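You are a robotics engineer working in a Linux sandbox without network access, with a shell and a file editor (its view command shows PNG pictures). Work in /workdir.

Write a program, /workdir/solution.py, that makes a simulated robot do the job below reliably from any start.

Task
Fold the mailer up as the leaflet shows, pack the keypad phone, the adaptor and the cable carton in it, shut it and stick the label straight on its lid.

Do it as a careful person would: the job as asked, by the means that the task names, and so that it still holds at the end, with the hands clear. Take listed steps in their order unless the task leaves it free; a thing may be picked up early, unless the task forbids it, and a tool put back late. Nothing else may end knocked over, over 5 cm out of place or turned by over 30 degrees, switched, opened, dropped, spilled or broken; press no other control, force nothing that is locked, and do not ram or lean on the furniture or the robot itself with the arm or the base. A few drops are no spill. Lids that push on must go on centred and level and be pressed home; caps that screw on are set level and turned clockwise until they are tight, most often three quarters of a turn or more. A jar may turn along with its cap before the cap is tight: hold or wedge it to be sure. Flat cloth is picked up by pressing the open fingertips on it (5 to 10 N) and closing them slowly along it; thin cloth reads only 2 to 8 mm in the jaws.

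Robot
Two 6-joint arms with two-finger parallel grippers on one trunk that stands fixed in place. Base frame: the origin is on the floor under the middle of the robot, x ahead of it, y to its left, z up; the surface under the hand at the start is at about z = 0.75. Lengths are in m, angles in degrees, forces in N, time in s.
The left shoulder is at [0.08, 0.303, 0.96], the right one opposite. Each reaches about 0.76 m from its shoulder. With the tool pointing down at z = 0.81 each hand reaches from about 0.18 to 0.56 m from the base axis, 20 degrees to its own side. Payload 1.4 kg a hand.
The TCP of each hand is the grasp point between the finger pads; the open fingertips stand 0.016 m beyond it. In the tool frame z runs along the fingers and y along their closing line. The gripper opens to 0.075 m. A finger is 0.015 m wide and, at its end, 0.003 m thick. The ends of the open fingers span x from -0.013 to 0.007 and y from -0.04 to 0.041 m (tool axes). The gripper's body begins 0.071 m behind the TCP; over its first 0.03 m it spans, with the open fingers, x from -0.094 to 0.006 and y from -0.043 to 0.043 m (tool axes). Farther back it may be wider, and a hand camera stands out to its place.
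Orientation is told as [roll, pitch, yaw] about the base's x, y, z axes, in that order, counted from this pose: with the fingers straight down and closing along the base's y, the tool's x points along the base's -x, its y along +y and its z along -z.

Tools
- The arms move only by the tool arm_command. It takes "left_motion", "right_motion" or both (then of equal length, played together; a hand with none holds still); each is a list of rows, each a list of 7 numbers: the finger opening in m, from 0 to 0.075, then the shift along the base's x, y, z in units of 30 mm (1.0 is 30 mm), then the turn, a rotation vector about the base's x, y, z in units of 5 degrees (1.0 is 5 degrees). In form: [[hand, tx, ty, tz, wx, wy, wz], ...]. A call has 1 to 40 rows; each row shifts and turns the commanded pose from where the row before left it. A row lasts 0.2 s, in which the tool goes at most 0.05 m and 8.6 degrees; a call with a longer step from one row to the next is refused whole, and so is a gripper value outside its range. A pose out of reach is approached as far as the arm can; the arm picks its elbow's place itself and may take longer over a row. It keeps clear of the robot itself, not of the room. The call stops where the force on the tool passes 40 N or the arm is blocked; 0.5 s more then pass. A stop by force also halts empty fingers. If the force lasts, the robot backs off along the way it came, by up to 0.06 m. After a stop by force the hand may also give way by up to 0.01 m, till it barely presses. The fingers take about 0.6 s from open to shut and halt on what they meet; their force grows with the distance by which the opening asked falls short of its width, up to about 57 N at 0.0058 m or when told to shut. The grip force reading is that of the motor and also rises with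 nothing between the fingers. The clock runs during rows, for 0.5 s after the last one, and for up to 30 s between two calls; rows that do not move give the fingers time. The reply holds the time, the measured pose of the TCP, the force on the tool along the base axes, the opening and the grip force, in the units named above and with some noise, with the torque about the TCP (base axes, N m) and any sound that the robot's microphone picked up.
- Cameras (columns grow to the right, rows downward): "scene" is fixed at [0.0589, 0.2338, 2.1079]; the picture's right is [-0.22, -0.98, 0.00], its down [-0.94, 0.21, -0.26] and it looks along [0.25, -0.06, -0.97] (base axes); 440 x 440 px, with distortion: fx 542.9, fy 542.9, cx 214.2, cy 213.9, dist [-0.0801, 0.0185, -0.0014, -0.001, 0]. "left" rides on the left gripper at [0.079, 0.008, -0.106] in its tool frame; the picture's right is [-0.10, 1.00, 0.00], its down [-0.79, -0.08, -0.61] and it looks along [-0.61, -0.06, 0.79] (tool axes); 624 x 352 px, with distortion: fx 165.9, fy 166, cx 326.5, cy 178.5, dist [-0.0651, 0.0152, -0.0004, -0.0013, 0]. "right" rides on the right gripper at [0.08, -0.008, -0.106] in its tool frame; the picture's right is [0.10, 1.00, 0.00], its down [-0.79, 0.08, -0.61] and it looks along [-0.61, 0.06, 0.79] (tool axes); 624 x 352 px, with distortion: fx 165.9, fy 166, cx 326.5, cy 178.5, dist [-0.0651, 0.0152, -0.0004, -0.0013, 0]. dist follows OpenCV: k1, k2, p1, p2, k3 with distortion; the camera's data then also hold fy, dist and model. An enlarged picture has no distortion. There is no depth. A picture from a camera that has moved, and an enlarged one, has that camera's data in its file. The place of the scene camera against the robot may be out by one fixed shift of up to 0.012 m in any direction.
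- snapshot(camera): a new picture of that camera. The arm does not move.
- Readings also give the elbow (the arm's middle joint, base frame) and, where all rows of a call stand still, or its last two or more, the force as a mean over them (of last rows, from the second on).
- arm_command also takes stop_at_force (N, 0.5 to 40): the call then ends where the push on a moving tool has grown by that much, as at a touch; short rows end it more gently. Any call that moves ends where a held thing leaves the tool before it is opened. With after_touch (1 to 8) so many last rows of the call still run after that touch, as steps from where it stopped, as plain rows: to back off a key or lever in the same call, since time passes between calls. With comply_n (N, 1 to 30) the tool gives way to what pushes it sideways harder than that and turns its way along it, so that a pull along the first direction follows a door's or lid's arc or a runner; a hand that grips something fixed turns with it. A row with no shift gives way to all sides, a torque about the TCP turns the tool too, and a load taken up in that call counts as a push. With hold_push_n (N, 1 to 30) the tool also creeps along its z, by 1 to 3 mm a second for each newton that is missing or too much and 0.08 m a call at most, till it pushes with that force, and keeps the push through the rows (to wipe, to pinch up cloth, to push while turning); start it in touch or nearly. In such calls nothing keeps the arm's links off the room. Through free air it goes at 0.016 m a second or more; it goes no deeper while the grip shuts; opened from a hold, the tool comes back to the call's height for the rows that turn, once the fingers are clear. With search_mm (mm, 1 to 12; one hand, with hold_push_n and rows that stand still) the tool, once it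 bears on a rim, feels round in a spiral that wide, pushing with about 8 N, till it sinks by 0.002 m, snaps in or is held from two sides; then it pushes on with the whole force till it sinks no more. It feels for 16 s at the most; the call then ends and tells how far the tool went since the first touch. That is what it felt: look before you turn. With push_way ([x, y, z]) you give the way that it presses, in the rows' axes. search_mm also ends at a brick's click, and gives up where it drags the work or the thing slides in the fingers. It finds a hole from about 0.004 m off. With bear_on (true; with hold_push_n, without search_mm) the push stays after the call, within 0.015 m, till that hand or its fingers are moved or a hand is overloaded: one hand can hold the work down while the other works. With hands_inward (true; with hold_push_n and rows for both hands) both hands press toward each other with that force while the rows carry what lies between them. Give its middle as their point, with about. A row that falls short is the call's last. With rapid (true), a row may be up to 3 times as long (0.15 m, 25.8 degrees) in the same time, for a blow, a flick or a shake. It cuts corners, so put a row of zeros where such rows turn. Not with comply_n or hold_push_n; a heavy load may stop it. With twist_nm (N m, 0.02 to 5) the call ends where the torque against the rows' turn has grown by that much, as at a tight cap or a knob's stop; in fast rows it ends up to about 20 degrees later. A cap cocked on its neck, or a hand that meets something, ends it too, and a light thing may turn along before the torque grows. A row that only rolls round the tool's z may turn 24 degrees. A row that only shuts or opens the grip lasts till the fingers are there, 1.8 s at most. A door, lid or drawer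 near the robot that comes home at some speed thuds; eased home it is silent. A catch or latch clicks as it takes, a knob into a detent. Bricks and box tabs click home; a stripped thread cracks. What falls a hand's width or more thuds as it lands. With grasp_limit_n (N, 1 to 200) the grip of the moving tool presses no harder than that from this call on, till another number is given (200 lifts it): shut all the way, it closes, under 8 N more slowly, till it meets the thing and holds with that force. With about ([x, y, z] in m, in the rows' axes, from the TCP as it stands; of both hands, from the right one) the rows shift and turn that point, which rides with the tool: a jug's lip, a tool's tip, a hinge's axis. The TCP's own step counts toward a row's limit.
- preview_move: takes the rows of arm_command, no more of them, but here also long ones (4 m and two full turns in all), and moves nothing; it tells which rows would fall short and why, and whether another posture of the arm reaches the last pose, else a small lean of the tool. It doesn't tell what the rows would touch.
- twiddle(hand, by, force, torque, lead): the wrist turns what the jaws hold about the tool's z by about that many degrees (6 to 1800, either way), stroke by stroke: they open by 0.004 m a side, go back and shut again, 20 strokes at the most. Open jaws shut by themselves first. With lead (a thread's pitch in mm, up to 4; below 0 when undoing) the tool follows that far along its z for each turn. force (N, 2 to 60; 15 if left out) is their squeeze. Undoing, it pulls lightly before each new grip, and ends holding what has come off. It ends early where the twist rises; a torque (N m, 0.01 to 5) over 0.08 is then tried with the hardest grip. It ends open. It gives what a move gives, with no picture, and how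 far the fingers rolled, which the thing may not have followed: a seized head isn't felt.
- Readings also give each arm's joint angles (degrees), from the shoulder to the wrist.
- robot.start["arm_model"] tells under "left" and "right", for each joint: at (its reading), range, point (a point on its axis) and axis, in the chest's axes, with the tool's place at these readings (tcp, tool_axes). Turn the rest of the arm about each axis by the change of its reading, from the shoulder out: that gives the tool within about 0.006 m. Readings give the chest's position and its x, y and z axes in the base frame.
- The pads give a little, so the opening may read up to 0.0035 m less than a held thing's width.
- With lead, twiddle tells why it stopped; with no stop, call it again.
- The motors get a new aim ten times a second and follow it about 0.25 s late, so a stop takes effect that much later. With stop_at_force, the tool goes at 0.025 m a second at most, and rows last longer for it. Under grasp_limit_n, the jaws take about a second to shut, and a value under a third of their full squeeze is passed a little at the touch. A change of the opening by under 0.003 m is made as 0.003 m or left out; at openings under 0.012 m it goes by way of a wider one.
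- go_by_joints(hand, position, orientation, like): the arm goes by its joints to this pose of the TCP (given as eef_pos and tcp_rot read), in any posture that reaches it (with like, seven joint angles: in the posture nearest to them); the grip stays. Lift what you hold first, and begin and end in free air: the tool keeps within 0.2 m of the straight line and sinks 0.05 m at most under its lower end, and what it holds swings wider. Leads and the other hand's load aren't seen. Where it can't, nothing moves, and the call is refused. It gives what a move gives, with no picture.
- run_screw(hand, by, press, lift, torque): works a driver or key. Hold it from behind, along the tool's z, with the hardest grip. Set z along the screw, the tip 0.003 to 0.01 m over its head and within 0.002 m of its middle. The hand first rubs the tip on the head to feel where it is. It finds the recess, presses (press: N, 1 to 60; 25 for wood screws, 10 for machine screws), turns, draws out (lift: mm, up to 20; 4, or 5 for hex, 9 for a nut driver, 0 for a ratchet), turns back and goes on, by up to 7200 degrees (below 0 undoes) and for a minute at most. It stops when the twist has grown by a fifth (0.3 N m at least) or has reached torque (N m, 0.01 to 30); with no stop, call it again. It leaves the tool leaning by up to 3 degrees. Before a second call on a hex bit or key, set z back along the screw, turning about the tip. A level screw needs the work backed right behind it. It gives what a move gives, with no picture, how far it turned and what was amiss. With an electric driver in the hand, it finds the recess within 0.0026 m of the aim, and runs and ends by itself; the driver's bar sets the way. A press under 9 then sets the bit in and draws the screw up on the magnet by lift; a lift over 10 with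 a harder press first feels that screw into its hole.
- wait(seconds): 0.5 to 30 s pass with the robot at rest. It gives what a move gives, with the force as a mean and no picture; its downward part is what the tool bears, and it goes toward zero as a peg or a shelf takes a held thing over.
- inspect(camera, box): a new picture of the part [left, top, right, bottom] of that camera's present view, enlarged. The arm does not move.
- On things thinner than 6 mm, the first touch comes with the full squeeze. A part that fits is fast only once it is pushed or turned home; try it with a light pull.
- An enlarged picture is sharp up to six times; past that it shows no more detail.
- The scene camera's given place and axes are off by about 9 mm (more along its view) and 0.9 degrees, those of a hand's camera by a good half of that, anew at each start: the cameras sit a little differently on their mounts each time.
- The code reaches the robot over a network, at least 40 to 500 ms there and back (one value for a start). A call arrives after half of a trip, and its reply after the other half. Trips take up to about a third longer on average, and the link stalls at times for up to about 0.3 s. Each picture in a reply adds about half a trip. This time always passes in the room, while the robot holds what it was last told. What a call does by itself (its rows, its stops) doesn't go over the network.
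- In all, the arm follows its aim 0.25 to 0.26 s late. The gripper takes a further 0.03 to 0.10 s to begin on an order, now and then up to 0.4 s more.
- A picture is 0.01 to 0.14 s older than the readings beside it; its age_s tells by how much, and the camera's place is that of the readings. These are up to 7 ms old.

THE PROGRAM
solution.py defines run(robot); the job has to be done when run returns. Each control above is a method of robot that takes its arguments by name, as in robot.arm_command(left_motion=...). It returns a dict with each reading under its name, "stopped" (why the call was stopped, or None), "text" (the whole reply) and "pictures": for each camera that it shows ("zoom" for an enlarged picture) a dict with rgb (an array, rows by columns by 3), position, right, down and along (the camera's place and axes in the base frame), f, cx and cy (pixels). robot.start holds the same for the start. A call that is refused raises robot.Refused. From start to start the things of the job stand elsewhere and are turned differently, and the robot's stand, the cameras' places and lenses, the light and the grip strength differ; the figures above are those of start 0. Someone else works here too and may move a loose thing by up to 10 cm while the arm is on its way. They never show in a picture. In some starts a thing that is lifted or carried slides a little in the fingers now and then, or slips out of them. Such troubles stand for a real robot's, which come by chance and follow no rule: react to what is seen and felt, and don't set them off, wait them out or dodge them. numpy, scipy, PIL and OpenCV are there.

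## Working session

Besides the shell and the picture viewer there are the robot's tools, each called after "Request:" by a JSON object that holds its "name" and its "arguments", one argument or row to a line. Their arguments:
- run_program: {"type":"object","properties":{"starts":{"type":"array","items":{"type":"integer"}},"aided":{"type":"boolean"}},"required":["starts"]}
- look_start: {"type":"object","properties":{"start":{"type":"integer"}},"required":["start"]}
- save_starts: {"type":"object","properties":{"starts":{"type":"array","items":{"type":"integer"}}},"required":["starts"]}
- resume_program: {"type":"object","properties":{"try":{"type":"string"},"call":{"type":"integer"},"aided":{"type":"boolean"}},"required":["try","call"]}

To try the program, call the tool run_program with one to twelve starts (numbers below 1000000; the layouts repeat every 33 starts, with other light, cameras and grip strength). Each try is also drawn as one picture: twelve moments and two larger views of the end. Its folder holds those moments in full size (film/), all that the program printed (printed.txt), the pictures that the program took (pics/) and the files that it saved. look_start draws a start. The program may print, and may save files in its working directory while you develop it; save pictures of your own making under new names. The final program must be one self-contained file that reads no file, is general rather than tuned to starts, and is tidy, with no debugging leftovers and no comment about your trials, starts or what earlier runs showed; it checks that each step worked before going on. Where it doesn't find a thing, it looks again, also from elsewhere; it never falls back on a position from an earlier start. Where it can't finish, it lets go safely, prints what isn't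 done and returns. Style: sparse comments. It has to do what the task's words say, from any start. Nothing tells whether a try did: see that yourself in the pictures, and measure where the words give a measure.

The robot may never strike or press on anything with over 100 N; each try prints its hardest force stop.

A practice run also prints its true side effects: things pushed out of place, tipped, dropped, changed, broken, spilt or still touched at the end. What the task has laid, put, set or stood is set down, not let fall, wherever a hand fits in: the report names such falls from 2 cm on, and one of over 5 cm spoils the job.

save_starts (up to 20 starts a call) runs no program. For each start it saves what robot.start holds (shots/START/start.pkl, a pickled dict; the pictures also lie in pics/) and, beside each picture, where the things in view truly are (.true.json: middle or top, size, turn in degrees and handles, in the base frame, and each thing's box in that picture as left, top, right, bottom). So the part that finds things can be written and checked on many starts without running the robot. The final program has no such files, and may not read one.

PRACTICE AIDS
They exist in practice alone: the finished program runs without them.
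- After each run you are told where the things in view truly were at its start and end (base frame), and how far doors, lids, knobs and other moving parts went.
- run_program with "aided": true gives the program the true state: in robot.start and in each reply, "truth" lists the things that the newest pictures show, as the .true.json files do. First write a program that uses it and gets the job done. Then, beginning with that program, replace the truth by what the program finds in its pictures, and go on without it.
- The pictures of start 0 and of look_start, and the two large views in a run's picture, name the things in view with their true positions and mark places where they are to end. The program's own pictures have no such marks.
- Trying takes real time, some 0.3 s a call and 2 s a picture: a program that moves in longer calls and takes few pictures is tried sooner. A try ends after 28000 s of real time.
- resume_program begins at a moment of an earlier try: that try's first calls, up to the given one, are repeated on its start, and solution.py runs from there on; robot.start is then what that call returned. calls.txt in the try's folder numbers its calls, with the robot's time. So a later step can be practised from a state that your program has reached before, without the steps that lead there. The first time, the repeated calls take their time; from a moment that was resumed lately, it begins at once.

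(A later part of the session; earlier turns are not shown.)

```bash
cd /workdir; cat src/b_see.py src/c_eyes.py
```

```text
class View:
    """A picture and the camera that took it; less the camera's tone, white has no hue and the bench no light."""

    WOOD = vec(-0.26, 0.54, 0)

    def __init__(self, picture, tone=(0, 0, 0)):
        self.rgb = np.asarray(picture["rgb"])
        self.o = vec(*picture["position"])
        axes = np.column_stack([picture[k] for k in ("right", "down", "along")])
        self.R = Rotation.from_matrix(axes).as_matrix()
        self.f = vec(picture["f"], picture.get("fy", picture["f"]))
        self.c = vec(picture["cx"], picture["cy"])
        self.dist = np.zeros(5) if picture.get("dist") is None else vec(*picture["dist"])
        self.size = vec(*self.rgb.shape[1::-1])
        self.log = np.log(cv2.GaussianBlur(self.rgb.astype(np.float32), (0, 0), 0.8) + 6)
        self.hue = cv2.GaussianBlur(self.log[..., [1, 0]] - self.log[..., [0, 2]], (0, 0), 1.0) - np.float32(tone[:2])
        self.log -= np.float32(tone[2])

    def tone(self):
        """The camera's tone, from the bench: the warmest of the common colours before the robot."""
        grid = np.dstack([*np.mgrid[0.3:0.7:0.005, -0.4:0.4:0.005], np.full((80, 160), BENCH)])
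        px = self.project(grid)
        use = self.shows(px) & ((grid - self.o) @ self.R[:, 2] > 0.05)
        colours = np.dstack([self.sample(self.hue, px), self.sample(self.log, px)[..., 1]])[use]
        colours = colours[(colours[:, 1] - colours[:, 0] > 0.35) & (colours[:, 2] > 3.5)]
        pale = colours[:, 0] - 0.4 * colours[:, 1]
        return np.median(colours[abs(pale - np.percentile(pale, 15)) < 0.05], 0) - self.WOOD

    def moved(self, x, pivot):
        view, turn = copy.copy(self), expm(x[3:])
        view.o, view.R = pivot + turn @ (self.o - pivot) + x[:3], turn @ self.R
        return view

    def project(self, P):
        Q = (P - self.o) @ self.R
        n = np.clip(Q[..., :2] / np.maximum(Q[..., 2:], 1e-3), -4, 4)
        x, y = n[..., 0], n[..., 1]
        k1, k2, p1, p2, _ = self.dist
        r = x * x + y * y
        s = 1 + k1 * r + k2 * r * r
        return np.stack([x * s + 2 * p1 * x * y + p2 * (r + 2 * x * x),
                         y * s + p1 * (r + 2 * y * y) + 2 * p2 * x * y], -1) * self.f + self.c

    def rays(self, px):
        n = ((np.asarray(px, float) - self.c) / self.f).reshape(-1, 1, 2)
        n = cv2.undistortPoints(n, np.eye(3), self.dist)[:, 0]
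        return np.c_[n, np.ones(len(n))] @ self.R.T

    def lift(self, px, z):
        d = self.rays(px)
        return self.o + d * (z - self.o[2]) / d[:, 2:]

    def shows(self, px, margin=0):
        return ((px > margin) & (px < self.size - 1 - margin)).all(-1)

    def sample(self, image, px):
        px = px.astype(np.float32)
        return cv2.remap(image, px[..., 0], px[..., 1], cv2.INTER_LINEAR, borderMode=cv2.BORDER_REPLICATE)


def mirrored(half):
    return half + [(u, -v) for u, v in half[::-1]]


def blank_panels():
    """Each panel's parent, the way it reaches out from its crease, and its outline in mm."""
    panels = {
        "floor": (None, (0, 0), mirrored([(-54, 95.7), (54, 95.7)])),
        "front": ("floor", (-1, 0), mirrored([(-106, 2), (-109, 8), (-116.2, 10.5), (-116.2, 92.2), (-54, 92.2)])),
        "back": ("floor", (1, 0), mirrored([(54, 92.2), (117, 92.2)])),
        "lid": ("back", (1, 0), mirrored([(117, 84.5), (221.5, 84.5)])),
        "tuck": ("lid", (1, 0), mirrored([(221.5, 80), (260, 80), (272, 74), (278, 57)])),
    }
    ear = [(56.5, 92.2), (56.5, 139), (60, 142), (99.5, 142), (113.5, 118), (115, 92.2)]
    sides = {
        "front ear": ("front", [(-u, v) for u, v in ear[::-1]]),
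        "back ear": ("back", ear),
        "outer": ("floor", [(-55.5, 95.7), (-55.5, 158.8), (55.5, 158.8), (55.5, 95.7)]),
        "top": ("outer", [(-52, 158.8), (-52, 165.6), (52, 165.6), (52, 158.8)]),
        "inner": ("top", [(-52, 165.6), (-48.5, 227.6), (48.5, 227.6), (52, 165.6)]),
        "wing": ("lid", [(120, 84.5), (126, 103), (137, 117), (151, 130), (164, 138.5), (196, 138.5), (215, 84.5)]),
    }
    for hand, s in SIDE.items():
        for name, (parent, outline) in sides.items():
            parent = f"{hand} {parent}" if parent in sides else parent
            panels[f"{hand} {name}"] = (parent, (0, s), [(u, s * v) for u, v in outline[::s]])
    return panels


class Mailer:
    """Where the mailer lies and how far each crease is folded."""

    PANELS = blank_panels()
    CARD = 0.003

    def __init__(self, frame, folds=None):
        self.frame = frame
        self.folds = dict.fromkeys(self.PANELS, 0.0) | (folds or {})

    def varied(self, x, names=()):
        f = self.frame
        folds = {n: self.folds[n] + np.degrees(a) for n, a in zip(names, x[3:])}
        return Mailer(Frame(f.o[0] + x[0], f.o[1] + x[1], f.yaw + np.degrees(x[2])), self.folds | folds)

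    @classmethod
    def outline(cls, name):
        flat = np.array(cls.PANELS[name][2]) / 1000
        return np.c_[flat, np.full(len(flat), cls.CARD / 2)]

    def placements(self):
        """For each panel, the turn and shift that take it from the flat blank to its place."""
        placed = {None: (self.frame.R, self.frame.o)}
        for name, (parent, way, _) in self.PANELS.items():
            R, t = placed[parent]
            if self.folds[name]:
                way = vec(*way, 0)
                crease = way * (self.outline(name) @ way).min() + (0, 0, self.CARD / 2)
                turn = expm(cross(way, (0, 0, 1)) * np.radians(self.folds[name]))
                R, t = R @ turn, t + R @ (crease - turn @ crease)
            placed[name] = R, t
        del placed[None]
        return placed

    def polygons(self):
        return {name: self.outline(name) @ R.T + t for name, (R, t) in self.placements().items()}

    def silhouette(self, view):
        mask = np.zeros(view.rgb.shape[:2], np.uint8)
        for corners in self.polygons().values():
            ring = np.concatenate([np.linspace(a, b, 4, False) for a, b in zip(corners, np.roll(corners, -1, 0))])
            cv2.fillPoly(mask, [np.round(view.project(ring) * 8).astype(np.int32)], 1, shift=3)
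        return mask


def rim_samples(spacing=0.005):
    """Points along the edges of all panels, each with its edge's direction and its panel's number."""
    rows = []
    for k, name in enumerate(Mailer.PANELS):
        corners = Mailer.outline(name)
        for a, b in zip(corners, np.roll(corners, -1, 0)):
            n = int(np.linalg.norm(b - a) / spacing)
            rows += [np.r_[a + (b - a) * (i + 0.5) / n, unit(b - a), k] for i in range(n) if n > 1]
    rows = np.array(rows)
    return rows[:, :3], rows[:, 3:6], rows[:, 6].astype(int)


RIM, RIM_WAY, RIM_PANEL = rim_samples()


def rim(mailer, eye):
    """The edge samples on the faces turned to the eye, their directions and the ways out of the card."""
    R, t = (np.array(a)[RIM_PANEL] for a in zip(*mailer.placements().values()))
    P, way, normal = np.einsum("nij,nj->ni", R, RIM) + t, np.einsum("nij,nj->ni", R, RIM_WAY), R[:, :, 2]
    facing = np.sign(((eye - P) * normal).sum(1))[:, None]
    return P + facing * normal * Mailer.CARD / 2, way, np.cross(normal, way)


def find_edges(view, mailer, reach):
    """Where, within reach pixels of the model's outline, the picture turns from card to bench."""
    P, way, out = rim(mailer, view.o)
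    px = view.project(P)
    along = view.project(P + 1e-3 * way) - px
    normal = along[:, ::-1] * (-1, 1) / (np.linalg.norm(along, axis=1)[:, None] + 1e-9)
    normal *= np.sign((normal * (view.project(P + 1e-3 * out) - px)).sum(1))[:, None]
    ray = P - view.o
    use = view.shows(px, 8) & (ray @ view.R[:, 2] > 0.4 * np.linalg.norm(ray, axis=1))
    beyond = px[:, None] + normal[:, None] * vec(2.5, 4, 6)[:, None]
    use &= ~view.sample(mailer.silhouette(view), beyond).any(1)
    s = np.arange(-reach - 4, reach + 4.1, 0.5)
    line = px[:, None] + normal[:, None] * s[:, None]
    hue, light = view.sample(view.hue, line), view.sample(view.log, line)[..., 1]

    def drop(a, k):
        return a[:, 8 - k:len(s) - 8 - k] - a[:, 8 + k:len(s) - 8 + k]

    score = drop(hue[..., 0], 6) + 0.3 * drop(light, 4) if reach > 5 else drop(light, 2)
    score *= (hue[:, :-16, 1] > 0.25) & (hue[:, 16:, 1] > 0.36) & (drop(hue[..., 0], 8) > 0.05)
    j, i = np.clip(score.argmax(1), 1, score.shape[1] - 2), np.arange(len(P))
    a, b, c = score[i, j - 1], score[i, j], score[i, j + 1]
    offset = s[8 + j] + 0.5 * np.clip(0.5 * (a - c) / np.minimum(a - 2 * b + c, -1e-6), -1, 1)
    found = use & (b > 0.1)
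    unhidden = use & (hue[:, len(s) // 2 - 8, 1] > 0.25) & (hue[:, len(s) // 2 + 8, 1] > 0.36)
    return found, (px + normal * offset[:, None])[found], normal[found], max(unhidden.sum(), 0.4 * use.sum())


def fit_outline(vary, spread, reaches):
    """Fits the unknowns of vary(x) -> (views, mailer) to the outline seen in the pictures.

    Gives them, their covariance and the share of the unhidden outline that was found where it should be.
    """
    x = np.zeros(len(spread))
    for reach in reaches:
        views, mailer = vary(x)
        edges = [find_edges(view, mailer, reach) for view in views]

        def misses(x):
            views, mailer = vary(x)
            return np.concatenate([((view.project(rim(mailer, view.o)[0][found]) - px) * normal).sum(1)
                                   for view, (found, px, normal, _) in zip(views, edges)])

        miss, scale = misses(x), max(0.5, reach / 5)
        J = np.column_stack([(misses(x + d) - miss) / 1e-5 for d in 1e-5 * np.eye(len(x))])
        step = np.zeros(len(x))
        for _ in range(12):
            weight = 1 / (scale ** 2 + (miss + J @ step) ** 2)
            information = (J.T * weight) @ J / 4 + np.diag(spread ** -2.0)
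            step = -np.linalg.solve(information, (J.T * weight) @ miss / 4 + x / spread ** 2)
        x = x + step
    share = (abs(miss + J @ step) < 1).sum() / max(1, sum(e[3] for e in edges))
    return x, np.linalg.inv(information), share


def card_colour(hue):
    """One for card, minus one for the bench, and nought for what may hide either."""
    return np.interp(hue[..., 0] - 0.4 * hue[..., 1], (-0.45, -0.35, -0.27, -0.2), (-1, 1, 1, 0)).astype(np.float32)


def match_shape(view, mailer, names, span, turn):
    """Searches place, heading and these folds for the silhouette that covers most card and least bench."""
    cell = 2 * (mailer.frame.o - view.o) @ view.R[:, 2] / view.f[0]
    n = int(span / cell)
    card = np.pad(cv2.resize(card_colour(view.hue), None, fx=0.5, fy=0.5, interpolation=cv2.INTER_AREA), n)
    strayed = 40 * (np.mgrid[-n:n + 1, -n:n + 1] ** 2).sum(0) / n ** 2

    def placed(trial, cost):
        shape = cv2.resize(trial.silhouette(view).astype(np.float32), None, fx=0.5, fy=0.5, interpolation=cv2.INTER_AREA)
        score = cv2.matchTemplate(card, shape, cv2.TM_CCORR) - strayed
        row, column = np.unravel_index(score.argmax(), score.shape)
        o = view.lift(view.project(trial.frame.o) + 2 * vec(column - n, row - n), BENCH)[0]
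        return score.max() - cost, Mailer(Frame(*o[:2], trial.frame.yaw), trial.folds)

    best = mailer
    for scale in (1, 0.3):
        for name in (*names, None, *names[:1]):
            folds, (x, y, yaw) = best.folds, best.frame.place
            trials = [(Mailer(Frame(x, y, yaw + turn * s), folds), 0) if name is None else
                      (Mailer(best.frame, folds | {name: folds[name] + 36 * s}), 0.6 * abs(folds[name] + 36 * s - mailer.folds[name]))
                      for s in scale * np.linspace(-1, 1, 13)]
            best = max((placed(*trial) for trial in trials), key=lambda found: found[0])[1]
    return best


def search_blank(view, near=None, cell=0.004):
    """Matches the flat blank, at every place and heading or near a frame, against the card's colour."""
    n = int(0.31 / cell)
    middle, span = (vec(0.45, 0), 0.28) if near is None else (near.o, 0.05)
    steps = cell * np.arange(-n - int(span / cell), n + int(span / cell) + 1)
    x, y = np.meshgrid(middle[0] + steps, middle[1] + steps, indexing="ij")
    P = np.dstack([x, y, np.full_like(x, BENCH)])
    px, ray = view.project(P), P - view.o
    hue = view.sample(view.hue, px)
    seen = view.shows(px) & (ray @ view.R[:, 2] > 0.4 * np.linalg.norm(ray, axis=2))
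    card = seen * card_colour(hue)
    best = (-np.inf,)
    for yaw in range(-180, 180, 4) if near is None else near.yaw + np.arange(-8, 9, 2):
        shape = np.zeros((2 * n + 1, 2 * n + 1), np.uint8)
        for corners in Mailer(Frame(0, 0, yaw)).polygons().values():
            cv2.fillPoly(shape, [np.round((corners[:, 1::-1] / cell + n) * 8).astype(np.int32)], 1, shift=3)
        pattern = 2.0 * shape - cv2.dilate(shape, np.ones((11, 11), np.uint8))
        score = cv2.matchTemplate(card, pattern.astype(np.float32), cv2.TM_CCORR) / abs(pattern).sum()
        i, j = np.unravel_index(score.argmax(), score.shape)
        best = max(best, (score[i, j], x[i + n, 0], y[0, j + n], yaw))
    return best[0], Mailer(Frame(*best[1:]))


def about(view_pivot, pivot, axes):
    """The shifts and turns about one pivot that unit moves along and about these axes make at another."""
    return np.block([[axes, np.cross(axes.T, view_pivot - pivot).T], [np.zeros((3, 3)), axes]])


class Eyes:
    """The three cameras, with what has been learnt of their errors and those of the arms."""

    SCENE_SPREAD = vec(0.008, 0.008, 0.012, 0.015, 0.015, 0.015)
    FINGER_TIPS = np.array([(0.006, -0.039, TIP), (0.006, 0.039, TIP)])

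    def __init__(self, rig):
        self.rig = rig
        self.scene_error = np.zeros(6)
        self.scene = View(rig.robot.start["pictures"]["scene"])
        self.tones = {camera: View(picture).tone() for camera, picture in rig.robot.start["pictures"].items()}

    def take(self, camera, box=None):
        """A picture as the robot gives it, with the state of the arm that carries the camera."""
        if box is None:
            picture = self.rig.robot.snapshot(camera=camera)["pictures"][camera]
        else:
            picture = self.rig.robot.inspect(camera=camera, box=[int(b) for b in box])["pictures"]["zoom"]
        view, arm = View(picture, self.tones[camera]), self.rig.arm.get(camera)
        return camera, view, arm and arm.reading, arm and arm.error_terms(arm.q)

    def placed(self, shot):
        camera, view, tool, terms = shot
        if camera == "scene":
            return view.moved(self.scene_error, view.o)
        errors = self.rig.arm[camera].errors
        mount = np.r_[tool.R @ errors[-6:-3], tool.R @ errors[-3:]]
        return view.moved(mount, view.o).moved(terms @ errors[:-6], tool.p)

    def look(self, camera, box=None):
        return self.placed(self.take(camera, box))

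    def scene_box(self, centre, radius):
        view = self.scene.moved(self.scene_error, self.scene.o)
        half = min(radius * view.f[0] / ((centre - view.o) @ view.R[:, 2]), view.size.min() / 2 - 1)
        middle = np.clip(view.project(centre), half, view.size - 1 - half)
        return [*(middle - half), *(middle + half)]

    def overview(self, centre, radius):
        return self.look("scene", self.scene_box(centre, radius))

    def finger_tips(self, shots):
        """The pixels of the two open fingertips: the peaks of what stays dark in all these pictures."""
        _, view, tool, _ = shots[0]
        light, found = np.max([shot[1].rgb[..., 0] for shot in shots], 0).astype(float), []
        expected = view.project(tool.p + self.FINGER_TIPS @ tool.R.T)
        mm = np.linalg.norm(expected[0] - expected[1]) / 78
        for x, y in expected:
            left, top = int(x - 14 * mm), int(y - 14 * mm)
            patch = cv2.GaussianBlur(light[top:int(y + 22 * mm), left:int(x + 14 * mm)], (0, 0), 0.8)
            dark = patch < 0.55 * np.median(patch[:int(6 * mm)])
            count, labels, stats, _ = cv2.connectedComponentsWithStats(dark.astype(np.uint8))
            if count < 2:
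                return None
            ys, xs = np.nonzero(labels == 1 + stats[1:, cv2.CC_STAT_AREA].argmax())
            found.append((left + xs[ys < ys.min() + mm].mean(), top + ys.min() - 0.5))
        shift = np.array(found) - expected
        return np.array(found) if (abs(shift[0] - shift[1]) < (7 * mm, 2.5 * mm)).all() else None

    def calibrate(self, shots, tips, mailer):
        """Fits the errors of arms and cameras, and the blank's place, to pictures of the flat blank."""
        n = len(Arm.MEAN)
        part = {"left": slice(0, n), "right": slice(n, 2 * n), "scene": slice(2 * n, 2 * n + 6)}
        spread = np.r_[Arm.SPREAD, Arm.SPREAD, self.SCENE_SPREAD, 0.1, 0.1, 0.5]
        mean = np.r_[Arm.MEAN, Arm.MEAN, np.zeros(9)]
        sightings = [self.first_sight(shot, mailer) for shot in shots]
        for _ in range(3):
            now = np.r_[self.rig.arm["left"].errors, self.rig.arm["right"].errors, self.scene_error, 0, 0, 0]
            blocks = []
            for shot, (seen, pivot, covariance) in ((a, b) for a, b in zip(shots, sightings) if b):
                camera, view, tool, terms = shot
                placed, frame, A = self.placed(shot), mailer.frame, np.zeros((6, len(now)))
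                turn = frame.R @ seen.R @ placed.R.T
                y = np.r_[frame.out(seen.o) - pivot - turn @ (placed.o - pivot), logm(turn)]
                A[:, -3:] = -about(pivot, frame.o, np.eye(3))[:, [0, 1, 5]]
                if camera == "scene":
                    A[:, part[camera]] = about(pivot, placed.o, np.eye(3))
                else:
                    A[:, part[camera]] = np.c_[terms, about(pivot, placed.o, tool.R)]
                root = np.linalg.inv(np.linalg.cholesky(covariance + np.diag([0.0008] * 3 + [0.003] * 3) ** 2))
                blocks.append((root @ A, root @ y))
            for shot, px in tips:
                camera, view, tool, _ = shot
                errors, A = self.rig.arm[camera].errors[-6:], np.zeros((4, len(now)))

                def shown(e):
                    mounted = view.moved(np.r_[tool.R @ e[:3], tool.R @ e[3:]], view.o)
                    return mounted.project(tool.p + self.FINGER_TIPS @ tool.R.T).ravel() / (0.003 * view.f[0])

                A[:, part[camera].stop - 6:part[camera].stop] = np.transpose(
                    [(shown(errors + d) - shown(errors)) / 1e-5 for d in 1e-5 * np.eye(6)])
                blocks.append((A, px.ravel() / (0.003 * view.f[0]) - shown(errors)))
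            weights = np.ones(len(blocks))
            for _ in range(4):
                step = np.linalg.lstsq(np.vstack([np.diag(1 / spread)] + [w * A for w, (A, _) in zip(weights, blocks)]),
                                       np.concatenate([(mean - now) / spread] + [w * y for w, (_, y) in zip(weights, blocks)]),
                                       rcond=None)[0]
                misfit = np.array([np.mean((A @ step - y) ** 2) for A, y in blocks])
                weights = 1 / np.sqrt(1 + misfit / 4)
            for hand in HANDS:
                self.rig.arm[hand].errors = (now + step)[part[hand]]
            self.scene_error = (now + step)[part["scene"]]
            mailer = mailer.varied(step[-3:])
        return mailer, misfit

    def first_sight(self, shot, mailer):
        """The camera's pose in the blank's frame, as this picture alone gives it."""
        camera, _, tool, _ = shot
        view = self.placed(shot)
        pivot = mailer.frame.o if camera == "scene" else tool.p
        score, near = search_blank(view, mailer.frame)
        x, covariance, share = fit_outline(lambda x: ([view.moved(x, pivot)], near),
                                           vec(0.02, 0.02, 0.02, 0.1, 0.1, 0.1), (16, 12, 8, 5, 3, 3))
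        if share < 0.3:
            return None
        seen = view.moved(x, pivot)
        seen.o, seen.R = near.frame.into(seen.o), near.frame.R.T @ seen.R
        return seen, pivot, covariance
```

```bash
cd /workdir; cat src/c_map.py src/c_room.py src/d_job.py
```

```text
def corners_of(u0, u1, v0, v1, z=0.0):
    return np.array([(u0, v0, z), (u1, v0, z), (u1, v1, z), (u0, v1, z)])


def oblong(length, width, grow=0.0):
    return -length / 2 - grow, length / 2 + grow, -width / 2 - grow, width / 2 + grow


def ramp(a, low, high):
    return np.clip((a - low) / (high - low), 0, 1).astype(np.float32)


class Map:
    """A picture laid out flat at some height over the bench, with its colours sorted."""

    def __init__(self, view, centre, radius, cell, z=0.0):
        steps = cell * np.arange(-int(radius / cell), int(radius / cell) + 1)
        self.x, self.y = np.meshgrid(centre[0] + steps, centre[1] + steps, indexing="ij")
        px = view.project(np.dstack([self.x, self.y, np.full_like(self.x, BENCH + z)]))
        hue = view.sample(view.hue, px)
        self.cell, self.seen = cell, view.shows(px)
        self.light = view.sample(view.log, px)[..., 1]
        self.warm = ramp(hue[..., 1] - hue[..., 0], 0.26, 0.44) * self.seen
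        self.green = ramp(hue[..., 0], 0.05, 0.13) * ramp(hue.sum(2), -0.12, -0.02) * self.seen
        self.red = cv2.blur(hue[..., 0] + 0.48 * hue[..., 1], (3, 3)) < -0.035
        self.wood = (hue[..., 1] - hue[..., 0] > 0.56) & self.seen
        self.cold = (1 - self.warm) * self.seen
        self.plain = self.cold * (1 - self.green)
        self.white = self.plain * ramp(self.light, -0.05, 0.15)
        self.dark = self.plain * ramp(self.light, -0.15, -0.4)

    def cells(self, P):
        return (np.asarray(P)[..., :2] - (self.x[0, 0], self.y[0, 0])) / self.cell

    def painted(self, *polygons):
        mask = np.zeros(self.x.shape, np.uint8)
        for corners in polygons:
            cv2.fillPoly(mask, [np.round(self.cells(corners)[:, ::-1] * 8).astype(np.int32)], 1, shift=3)
        return mask > 0

    def mean(self, layer, frame, box):
        return layer[self.painted(frame.out(corners_of(*box)))].mean()

    def match(self, parts, yaws):
        """The frame in which these (layer, box, box to leave out) fit best, and their mean fit."""
        n = int(max(np.hypot(*corners_of(*box)[:, :2].T).max() for _, box, _ in parts) / self.cell) + 1
        grid, best = self.cell * np.moveaxis(np.mgrid[-n:n + 1, -n:n + 1], 0, 2), (-1.0,)
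        for yaw in yaws:
            u, v = np.moveaxis(grid @ rz(yaw)[:2, :2], 2, 0)

            def inside(u0, u1, v0, v1):
                return ramp(np.min([u - u0, u1 - u, v - v0, v1 - v], 0), -self.cell / 2, self.cell / 2)

            score = 0
            for layer, box, hole in parts:
                kernel = inside(*box) - (inside(*hole) if hole else 0)
                score += cv2.filter2D(layer.astype(np.float32), -1, kernel / kernel.sum(), borderType=cv2.BORDER_CONSTANT)
            peak = np.unravel_index(score.argmax(), score.shape)
            best = max(best, (score[peak] / len(parts), self.x[peak], self.y[peak], yaw))
        return best[0], Frame(*best[1:])


class Thing:
    """One of the things to pack: its body's size, its colour, and how far pins stand out at one end."""

    def __init__(self, name, length, width, height, colour, pins=0.0):
        self.name, self.length, self.width, self.height, self.colour, self.pins = name, length, width, height, colour, pins
        self.frame, self.doubts = None, 0

    def box(self, grow=0.0):
        u0, u1, v0, v1 = oblong(self.length, self.width, grow)
        return u0, u1 + self.pins, v0, v1

    def fingers(self):
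        return oblong(0.04, self.width + 0.044)

    def match(self, top, yaws, colour=None):
        body = oblong(self.length, self.width)
        return top.match([(getattr(top, colour or self.colour), body, None), (top.warm, oblong(self.length, self.width, 0.014), body)], yaws)

    def search(self, view, centre, radius):
        return self.match(Map(view, centre, radius, 0.004, self.height / 2), range(-90, 90, 10))

    def in_place(self, view):
        score, frame = self.match(Map(view, self.frame.o, 0.11, 0.003, self.height / 2), self.frame.yaw + np.arange(-24, 25, 6), "cold")
        return score > 0.72 and frame.near(self.frame, 0.022, 15)

    def refine(self, view, rough):
        top = Map(view, rough.o, 0.09, 0.0015, self.height / 2)
        score, frame = self.match(top, rough.yaw + np.arange(-12, 13, 2))
        ends = [Frame(*frame.o[:2], frame.yaw + turn) for turn in (0, 180)]
        beyond = (self.length / 2 + 0.008, self.length / 2 + 0.018, -0.013, 0.013)
        return score, min(ends, key=lambda f: top.mean(top.warm, f, beyond))


def things_to_pack():
    return [Thing("keypad phone", 0.108, 0.047, 0.017, "plain"), Thing("adaptor", 0.052, 0.038, 0.023, "white", 0.02),
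            Thing("cable carton", 0.064, 0.042, 0.018, "green")]


LABEL = (0.064, 0.09)
FEEDER_HEIGHT = 0.075
FEEDER = (-0.032, 0.112, -0.061, 0.061)


def search_label(view, centre, radius):
    """The white label with its dark feeder behind it."""
    top, sheet = Map(view, centre, radius, 0.004, FEEDER_HEIGHT), oblong(*LABEL)
    paper = cv2.morphologyEx(top.white, cv2.MORPH_CLOSE, np.ones((3, 3), np.uint8))
    return top.match([(paper, sheet, None), (top.dark, (0.036, 0.1, -0.055, 0.055), None),
                      (1 - paper, oblong(*LABEL, 0.012), sheet)], range(-90, 91, 6))


def fit_label(view, frame, z, spread, reaches):
    """Fits the label's edges; gives its frame, its height, and the share of its edges that was found."""
    corners = corners_of(*oblong(*LABEL))
    s = np.linspace(0.06, 0.94, 16)[:, None]
    edge = np.concatenate([a + s * (b - a) for a, b in zip(corners, np.roll(corners, -1, 0))])
    way = np.repeat(np.roll(corners, -1, 0) - corners, len(s), 0) / 100
    whiteness = view.log[..., 2]

    def shown(x, P=edge):
        return view.project(frame.out(P @ expm(x[3:]).T + x[:3] + (0, 0, z)))

    x = np.zeros(6)
    for reach in reaches:
        px = shown(x)
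        normal = (shown(x, edge + way) - px)[:, ::-1] * (-1, 1)
        normal *= np.sign(((px - px.mean(0)) * normal).sum(1))[:, None] / np.linalg.norm(normal, axis=1)[:, None]
        steps = np.arange(-reach - 2, reach + 2.1, 0.5)
        line = np.exp(view.sample(whiteness, px[:, None] + normal[:, None] * steps[:, None]))
        paper = np.percentile(line[:, :len(steps) // 2], 85)
        drop = (np.minimum(line[:, :-8], paper) - line[:, 8:]) / paper
        strong = (drop > 0.6 * drop.max(1, keepdims=True)) & (drop > 0.15)
        last = drop.shape[1] - 1 - strong[:, ::-1].argmax(1)
        near = strong & (np.arange(drop.shape[1]) > last[:, None] - 10)
        found = near.any(1)
        offset = (near * drop) @ steps[4:-4] / np.maximum((near * drop).sum(1), 1e-6)
        seen = px + normal * offset[:, None]

        def misses(x):
            return np.r_[((shown(x) - seen) * normal).sum(1) * found, 2 * x / spread]

        x = least_squares(misses, x, x_scale=spread, loss="cauchy", f_scale=max(1.0, reach / 6)).x
    share = (found & (abs(misses(x)[:-6]) < 1.5)).mean()
    return Frame(*frame.out(x[:3])[:2], frame.yaw + np.degrees(x[5])), z + x[2], share


BLANK = ((-0.117, 0.117, -0.142, 0.142), (-0.056, 0.056, -0.231, 0.231), (0.117, 0.278, -0.08, 0.08),
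         (0.125, 0.21, -0.139, 0.139))
MIDDLE = vec(0.05, 0, 0)


def outline_points(boxes, spacing=0.012):
    rings = [corners_of(*box)[:, :2] for box in boxes]
    return np.concatenate([np.linspace(a, b, int(np.linalg.norm(b - a) / spacing) + 1, False)
                           for ring in rings for a, b in zip(ring, np.roll(ring, -1, 0))])


def hand_cloud(w):
    """Points on the fingers, the gripper and its camera, in the tool frame."""
    rings = [(corners_of(x, 0.006, *sorted((s * w / 2, s * (w / 2 + t)))), z) for s in (1, -1)
             for z, x, t in ((TIP, -0.005, 0.003), (0.004, -0.016, 0.006), (-0.009, -0.028, 0.009), (-0.034, -0.055, 0.017))]
    rings += [(corners_of(-0.094, 0.006, -0.045, 0.045), z) for z in (-0.06, -0.083)]
    rings += [(corners_of(-0.075, 0.1, -0.025, 0.025), z) for z in (-0.1, -0.135)]
    rings += [(corners_of(-0.08, 0, -0.045, 0.045), z) for z in (-0.17, -0.21)]
    return np.concatenate([np.linspace(a, b, int(np.linalg.norm(b - a) / 0.015) + 1, False) + (0, 0, z)
                           for ring, z in rings for a, b in zip(ring, np.roll(ring, -1, 0))])


class Stage:
    """A part of the work: where the arms can do it, and the room that it takes on the bench and above.

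    Each row of reach holds a heading and the least and most x and y; front must stay on the bench.
    """

    def __init__(self, reach, best, low, tall, front):
        self.low, self.tall, self.front = low, tall, front
        reach, frames = np.array(reach, float), []
        for yaw in np.arange(reach[0, 0], reach[-1, 0] + 1, 5):
            x0, x1, y0, y1 = (np.interp(yaw, reach[:, 0], column) for column in reach.T[1:])
            frames += [(x, y, yaw) for x in np.arange(np.ceil(x0 * 200), x1 * 200 + 0.1) / 200
                       for y in np.arange(np.ceil(y0 * 100), y1 * 100 + 0.1) / 100]
        self.frames = np.array(frames)
        self.unease = (((self.frames - best) / (0.06, 0.12, 30)) ** 2).sum(1)


STAGES = {
    "flat": Stage(((0, 0.37, 0.415, -0.01, 0.05), (10, 0.37, 0.43, -0.03, 0.09), (20, 0.365, 0.41, -0.01, 0.09)), (0.405, 0.02, 3),
                  BLANK + ((-0.165, -0.11, -0.08, 0.1), (0.15, 0.2, 0.1, 0.165), (0.06, 0.115, 0.2, 0.235)),
                  ((-0.03, 0.09, -0.255, -0.2), (0, 0.25, 0.14, 0.295)), (-0.062, 0.09)),
    "ears": Stage(((0, 0.385, 0.43, -0.04, 0.05), (10, 0.4, 0.44, -0.04, 0.11)), (0.41, 0.02, 3),
                  (BLANK[1], (-0.125, 0.095, -0.15, 0.175)),
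                  ((-0.14, 0.05, -0.295, 0.295), (0.05, 0.085, -0.23, 0.23), (0.085, 0.185, 0.1, 0.29)), (-0.056, 0.05)),
    "left": Stage(((-5, 0.385, 0.44, -0.09, 0.1), (0, 0.385, 0.44, -0.09, 0.12), (10, 0.395, 0.44, -0.09, 0.12)), (0.41, 0.02, 0),
                  (BLANK[1], (-0.06, 0.06, 0.2, 0.255), (-0.135, -0.1, 0.295, 0.325)), ((-0.16, 0.055, 0.2, 0.365),), (-0.056, 0.05)),
    "right": Stage(((0, 0.385, 0.44, -0.06, 0.18), (10, 0.39, 0.44, -0.06, 0.18)), (0.41, 0.02, 0),
                   ((-0.06, 0.06, -0.255, 0.13),), ((-0.16, 0.055, -0.375, -0.2),), (-0.056, 0.05)),
    "pack": Stage(((0, 0.385, 0.43, -0.05, 0.1), (10, 0.385, 0.43, -0.05, 0.1)), (0.41, -0.02, 3),
                  ((-0.06, 0.06, -0.1, 0.13),), ((0.04, 0.08, -0.14, 0.14), (-0.06, 0.06, -0.14, 0.2)), (-0.056, 0.05)),
    "shut": Stage(((5, 0.37, 0.415, 0.06, 0.12), (10, 0.37, 0.415, 0.06, 0.12)), (0.39, 0.075, 7),
                  ((-0.06, 0.06, -0.1, 0.1),), ((-0.11, 0, -0.25, 0.25),), (-0.056, 0.05)),
}


class Room:
    """The distances from what stands on the bench, and the plans that keep the work clear of it."""

    def __init__(self, view, mailer, things, label):
        top = self.top = Map(view, (0.5, 0.04), 0.6, 0.005)
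        blank = top.painted(*mailer.polygons().values())
        across = ~blank & (abs(top.y - 0.05) < 0.35)
        share = (top.wood & across).sum(1) / across.sum(1)
        self.edge = top.x[(share < 0.35) & (top.x[:, 0] < 0.4), 0].max() + 0.003
        known = top.painted(*(t.frame.out(corners_of(*t.box(0.015))) for t in things))
        known |= cv2.dilate(blank.astype(np.uint8), np.ones((5, 5), np.uint8)) > 0
        clutter = (~top.wood & ~known & (top.x > self.edge + 0.012)).astype(np.uint8)
        _, labels, stats, _ = cv2.connectedComponentsWithStats(clutter)
        clutter &= stats[labels, cv2.CC_STAT_AREA] > 12
        feeder = top.painted(label.out(corners_of(*FEEDER)))
        self.tall = self.distances((cv2.morphologyEx(clutter, cv2.MORPH_OPEN, np.ones((6, 6), np.uint8)) > 0) | feeder)
        plinths = top.red & (self.tall < 0.035) & (self.distances(feeder) > 0.05) & ~known
        self.low = self.distances((clutter > 0) | feeder | plinths)

    def distances(self, mask):
        mask[0, 0] = True
        return ((distance_transform_edt(~mask) - distance_transform_edt(mask)) * self.top.cell).astype(np.float32)

    def around(self, *things):
        return self.distances(self.top.painted(*(t.frame.out(corners_of(*t.box())) for t in things)))

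    def read(self, field, P):
        i, j = np.moveaxis(self.top.cells(P).astype(np.float32), 2, 0)
        return cv2.remap(field, j, i, cv2.INTER_LINEAR, borderMode=cv2.BORDER_REPLICATE)

    def clearance(self, P):
        return min(np.maximum(self.read(field, P[None]), P[:, 2] - BENCH - height).min()
                   for field, height in ((self.low, 0.016), (self.tall, 0.2)))

    @staticmethod
    def spread(frames, points):
        c, s = cos(frames[:, 2:]), sin(frames[:, 2:])
        u, v = np.atleast_2d(points).T
        return np.dstack([frames[:, :1] + c * u - s * v, frames[:, 1:2] + s * u + c * v])

    def gap(self, field, frames, boxes):
        """For each frame, how near these boxes come to what the field measures."""
        return self.read(field, self.spread(frames, outline_points(boxes))).min(1)

    def crowding(self, field, frames, boxes, margin=0.022):
        return (np.maximum(margin - self.gap(field, frames, boxes), 0) / 0.012) ** 2

    def covering(self, field, frames, boxes, thing):
        inside = np.zeros(len(frames), bool)
        d = thing.frame.o[:2] - frames[:, :2]
        c, s = cos(frames[:, 2]), sin(frames[:, 2])
        u, v = c * d[:, 0] + s * d[:, 1], c * d[:, 1] - s * d[:, 0]
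        for u0, u1, v0, v1 in boxes:
            inside |= (u0 < u) & (u < u1) & (v0 < v) & (v < v1)
        return inside | (self.gap(field, frames, boxes) < 0.014)

    def plan(self, start, things):
        """A frame for each stage, a way for the blank to the first, and the things that must give way."""
        fields, own, hits = [self.around(t) for t in things], [], []
        for stage in STAGES.values():
            over = self.edge - self.spread(stage.frames, stage.front)[:, 0, 0]
            own.append(stage.unease + (np.maximum(over, 0) / 0.008) ** 2 + self.crowding(self.low, stage.frames, stage.low)
                       + self.crowding(self.tall, stage.frames, stage.tall))
            hits.append(np.array([self.covering(f, stage.frames, stage.low, t) for f, t in zip(fields, things)]))
        hits[-1][:] = False
        lattice = Lattice(self, start, fields, things)
        best = (np.inf,)
        for stay in map(np.array, itertools.product((1, 0), repeat=len(things))):
            costs = [c + 30 * stay @ h for c, h in zip(own, hits)]
            for k, stage in reversed(list(enumerate(STAGES.values()))[:-1]):
                costs[k] = costs[k] + (self.carrying(stage.frames, list(STAGES.values())[k + 1].frames) + costs[k + 1]).min(1)
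            frames, cost = [], costs[0].min() + 2.5 * (1 - stay).sum()
            for stage, c in zip(STAGES.values(), costs):
                frames.append(stage.frames[(c + (self.carrying(frames[-1][None], stage.frames)[0] if frames else 0)).argmin()])
            effort, way = lattice.way(frames[0], stay)
            if cost + effort < best[0]:
                best = cost + effort, dict(zip(STAGES, frames)), way, [t for t, s in zip(things, stay) if not s]
        return best

    def way(self, start, goal, things):
        return Lattice(self, start, [self.around(t) for t in things], things).way(goal, np.ones(len(things)))[1]

    def needed(self, frames, way):
        """The distance from the part of the bench that this plan needs."""
        rings = [Frame(*f).out(corners_of(*box)) for f in way for box in BLANK]
        rings += [Frame(*f).out(corners_of(*box)) for name, f in frames.items() if name != "shut" for box in STAGES[name].low]
        return self.distances(self.top.painted(*rings))

    def spots(self, thing, needed, others):
        """Places for a thing, the best first: clear of the work, with room for the fingers."""
        frames = np.moveaxis(np.mgrid[0.27:0.68:0.01, 0.04:0.5:0.01, -90:90:15], 0, 3).reshape(-1, 3)
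        frames = frames[self.gap(np.minimum(needed, self.low), frames, [(0, 0.002, 0, 0.002)]) > 0.02]
        body, fingers = [oblong(thing.length + 2 * thing.pins, thing.width)], [thing.fingers()]
        near = np.minimum(self.around(*others), self.low)
        over = self.edge + 0.015 - self.spread(frames, outline_points(body))[..., 0].min(1)
        cost = (self.crowding(needed, frames, body, 0.025) + 8 * self.crowding(near, frames, body + fingers, 0.016)
                + self.crowding(self.tall, frames, [(-0.13, 0.06, -0.06, 0.06)], 0.01) + (np.maximum(over, 0) / 0.01) ** 2
                + (((frames - (0.45, 0.3, -10)) / (0.3, 0.4, 150)) ** 2).sum(1))
        for other in others:
            cost += self.crowding(self.distances(self.top.painted(other.frame.out(corners_of(*other.fingers())))), frames, body, 0.012)
        return [(cost[k], Frame(*frames[k])) for k in cost.argsort()[:400]]

    @staticmethod
    def carrying(a, b):
        far = np.linalg.norm((a[:, None] - b) / (0.2, 0.3, 40), axis=2)
        return far + 0.3 * (far > 1e-6)


class Lattice:
    """The places and headings through which the flat blank can be slid."""

    STEP = vec(0.01, 0.015, 7.5)

    def __init__(self, room, start, fields, things):
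        self.origin = vec(*start.out(MIDDLE)[:2], start.yaw)
        low = np.minimum(np.ceil(((max(0.33, room.edge + 0.07), -0.15) - self.origin[:2]) / self.STEP[:2]), 0)
        high = np.maximum(np.floor(((0.54, 0.18) - self.origin[:2]) / self.STEP[:2]), 0)
        cells = np.moveaxis(np.mgrid[low[0]:high[0] + 1, low[1]:high[1] + 1, -28:29], 0, 3).reshape(-1, 3)
        self.middles = self.origin + cells * self.STEP
        self.frames = np.c_[room.spread(self.middles, -MIDDLE[:2])[:, 0], self.middles[:, 2]]
        self.crowding = np.concatenate([room.crowding(room.low, f, BLANK, 0.018) for f in np.array_split(self.frames, 4)])
        self.hits = np.array([np.concatenate([room.covering(field, f, BLANK, t) for f in np.array_split(self.frames, 4)])
                              for field, t in zip(fields, things)])
        self.first = abs(cells).sum(1).argmin()
        self.hits &= abs(cells).max(1) > 1
        self.pairs = cKDTree(cells).query_pairs(1.8, output_type="ndarray").T
        self.lengths = np.linalg.norm((cells[self.pairs[0]] - cells[self.pairs[1]]) * self.STEP * (1, 1, 0.002), axis=1)

    def way(self, goal, stay):
        toll = 1 + 3 * self.crowding + 300 * stay @ self.hits
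        graph = csr_matrix((self.lengths * toll[self.pairs].mean(0), self.pairs), (len(toll),) * 2)
        effort, before = dijkstra(graph, False, self.first, True)
        off = self.frames - goal
        off[:, 2] = wrap(off[:, 2])
        node = (effort + 1000 * np.linalg.norm(off * (1, 1, 0.002), axis=1)).argmin()
        way, total = [self.frames[node] - off[node]], effort[node]
        while before[node] >= 0:
            node = before[node]
            way.append(self.frames[node])
        return 4 * total, np.array(way[::-1])


PARK = {"left": (0.23, 0.55, 0.98), "right": (0.25, -0.48, 0.98)}


def lean(hand, pitch=0.0, roll=0.0, yaw=0.0, swing=0.0):
    """A tool turned by yaw towards the other hand, its top leant out to its own side and to the robot,
    and the whole then swung round from that side towards the robot."""
    return rz(SIDE[hand] * swing) @ ry(-pitch) @ rx(-SIDE[hand] * roll) @ rz(-SIDE[hand] * yaw)


class Job:
    def __init__(self, robot):
        self.rig = Rig(robot)
        self.arm = self.rig.arm
        self.eyes = Eyes(self.rig)
        self.mailer = Mailer(Frame(0.4, 0, 0))
        self.things = things_to_pack()
        self.label = self.room = self.plan = None

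    @property
    def frame(self):
        return self.mailer.frame

    def pose(self, *arguments, **named):
        return self.mailer.frame.pose(*arguments, **named)

    def park(self, *hands):
        spots = {h: Pose(vec(*PARK[h]), rz(SIDE[h] * 30) @ DOWN, OPEN) for h in hands}
        self.rig.move(0.04, 7.5, **spots)

    def find_blank(self):
        for centre, radius in ((0.45, 0.45), (0.5, 0.36), (0.45, 0.55)):
            view = self.eyes.overview(vec(centre, 0, BENCH), radius)
            score, mailer = search_blank(view)
            x, _, share = fit_outline(lambda x: ([view], mailer.varied(x)), vec(0.02, 0.02, 0.1), (6, 4, 3))
            if score > 0.6 and share > 0.3:
                self.mailer = mailer.varied(x)
                return
        raise Trouble("the flat mailer is not to be seen")

    def measure(self, *names, span=0.03):
        """The mailer with its place and these folds measured anew, and the share of its outline that fits."""
        view = self.eyes.overview(self.frame.out((0.02, 0, 0.03)), 0.24 + span)
        rough = match_shape(view, self.mailer, names, span, 400 * span)
        x, _, share = fit_outline(lambda x: ([view], rough.varied(x, names)), vec(0.02, 0.02, 0.1, *[0.2] * len(names)), (8, 5, 3, 3))
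        return rough.varied(x, names), share

    def track(self, *names):
        """Follows the mailer, looking farther afield if need be; says whether it was seen."""
        for span in (0.03, 0.12):
            mailer, share = self.measure(*names, span=span)
            if share > 0.42:
                self.mailer = mailer
                return True
        return False

    def calibrate(self, frame, places):
        shots, tips = [self.eyes.take("scene", self.eyes.scene_box(self.frame.out((0.07, 0, 0)), 0.29))], []
        for hand in HANDS:
            close = []
            for u, v, z, *turn in places:
                self.rig.move(0.04, 7.5, **{hand: frame.pose((u, SIDE[hand] * v, z), lean(hand, *turn), OPEN)})
                shots.append(self.eyes.take(hand))
                if turn[0] > 20:
                    close.append(self.eyes.take(hand, (256, 110, 396, 210)))
            px = self.eyes.finger_tips(close) if close else None
            if px is not None:
                tips.append((close[0], px))
            self.rig.nudge(hand, (0, 0, 0.06), 0.04)
            self.park(hand)
        self.mailer, misfit = self.eyes.calibrate(shots, tips, self.mailer)
        return misfit

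    def touch(self, p, turn, force=(0, 0, 0)):
        """The pose of the shut fingers whose lowest corner is at the height of p."""
        R = turn @ DOWN
        return self.pose(vec(*p) + (0, 0, 0.0055 * abs(R[2, 0]) + 0.003 * abs(R[2, 1])), turn, 0, push=force)

    def drag_spots(self, hand, frames):
        """The places on the blank that this hand can follow through the frames, each with its track and pose."""
        for spot in DRAG_SPOTS:
            track = np.array([f.out(spot) for f in frames])
            if (SIDE[hand] * track[:, 1]).min() < -0.07 or track[:, 0].min() < max(0.29, self.room.edge + 0.02):
                continue
            for pitch in (5, 16, 27):
                first = self.touch(spot, rz(-self.frame.yaw) @ lean(hand, pitch, 22, 45))
                poses = [first.shifted(p - track[0]) for p in track]
                if (self.arm[hand].reaches(*(p.shifted(0.03 * first.R[:, 2] + 0.03 * UP) for p in poses))
                        and min(self.room.clearance(hand_cloud(0) @ p.R.T + p.p) for p in poses) > 0.008):
                    yield track, poses, pitch
                    break

    def drag(self, frames):
        """Presses two fingertips, far apart, on the flat blank and slides it through the frames."""
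        frames = [self.frame] + frames
        pairs = [(np.linalg.norm(a[0][0] - b[0][0]) - 0.002 * (a[2] + b[2]), a[1], b[1])
                 for a, b in itertools.product(*(list(self.drag_spots(h, frames)) for h in HANDS))
                 if (a[0] - b[0])[:, 1].min() > 0.11]
        if not pairs:
            return False
        paths, ways = {}, dict(zip(HANDS, max(pairs, key=lambda pair: pair[0])[1:]))
        for hand, way in ways.items():
            paths[hand] = [way[0].shifted(0.01 * UP), way[0], way[0].pushing(-6 * UP)]
            for a, b in zip(way, way[1:]):
                push = 3.2 * (b.p - a.p) / max(0.004, np.linalg.norm(b.p - a.p)) - 6 * UP
                paths[hand] += [a.pushing(push), b.pushing(push)]
        self.rig.move(0.04, 7.5, **{h: way[0].shifted(0.08 * UP) for h, way in ways.items()})
        moved = self.rig.move(0.012, **paths)
        for _ in range(2):
            if moved and max(np.linalg.norm(self.arm[h].lag[:2]) for h in HANDS) > 0.004:
                for hand in HANDS:
                    self.arm[hand].lean_in(2, (1, 1, 0))
                moved = self.rig.move(0.012, **{h: self.arm[h].aim for h in HANDS})
        for hand in HANDS:
            self.rig.relax(hand)
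        ends = {h: ways[h][-1].shifted((self.arm[h].actual.p - ways[h][-1].p) * (1, 1, 0)) for h in HANDS}
        self.rig.move(0.015, **{h: [end.pushing(-6 * UP), end, end.shifted(0.015 * UP)] for h, end in ends.items()})
        self.rig.move(0.04, **{h: end.shifted(0.1 * UP) for h, end in ends.items()})
        self.park(*HANDS)
        return True


DRAG_SPOTS = [(u, s * v, Mailer.CARD) for u, v in ((0, 0.2), (0, 0.13), (0, 0.06), (-0.085, 0.115), (-0.09, 0.05), (0.085, 0.115),
                                                   (0.09, 0.04), (0.18, 0.11), (0.17, 0.04), (0.245, 0.04)) for s in (1, -1)]
ROUGH = ((-0.02, 0.06, 0.12, 10, 10, 30), (0.0, 0.12, 0.12, 0, 25, 90))
FINE = ((0.0, 0.22, 0.09, 0, 10, 90), (0.08, 0.15, 0.09, 25, 30, 70), (-0.02, 0.12, 0.09, 0, 40, 90),
        (-0.11, 0.02, 0.07, 5, 10, 80), (-0.04, -0.03, 0.09, 30, 20, 40), (-0.07, 0.15, 0.06, -5, -10, 0),
        (0.0, 0.08, 0.08, 30, 0, -20), (-0.02, 0.02, 0.04, 15, 0, 0))
```

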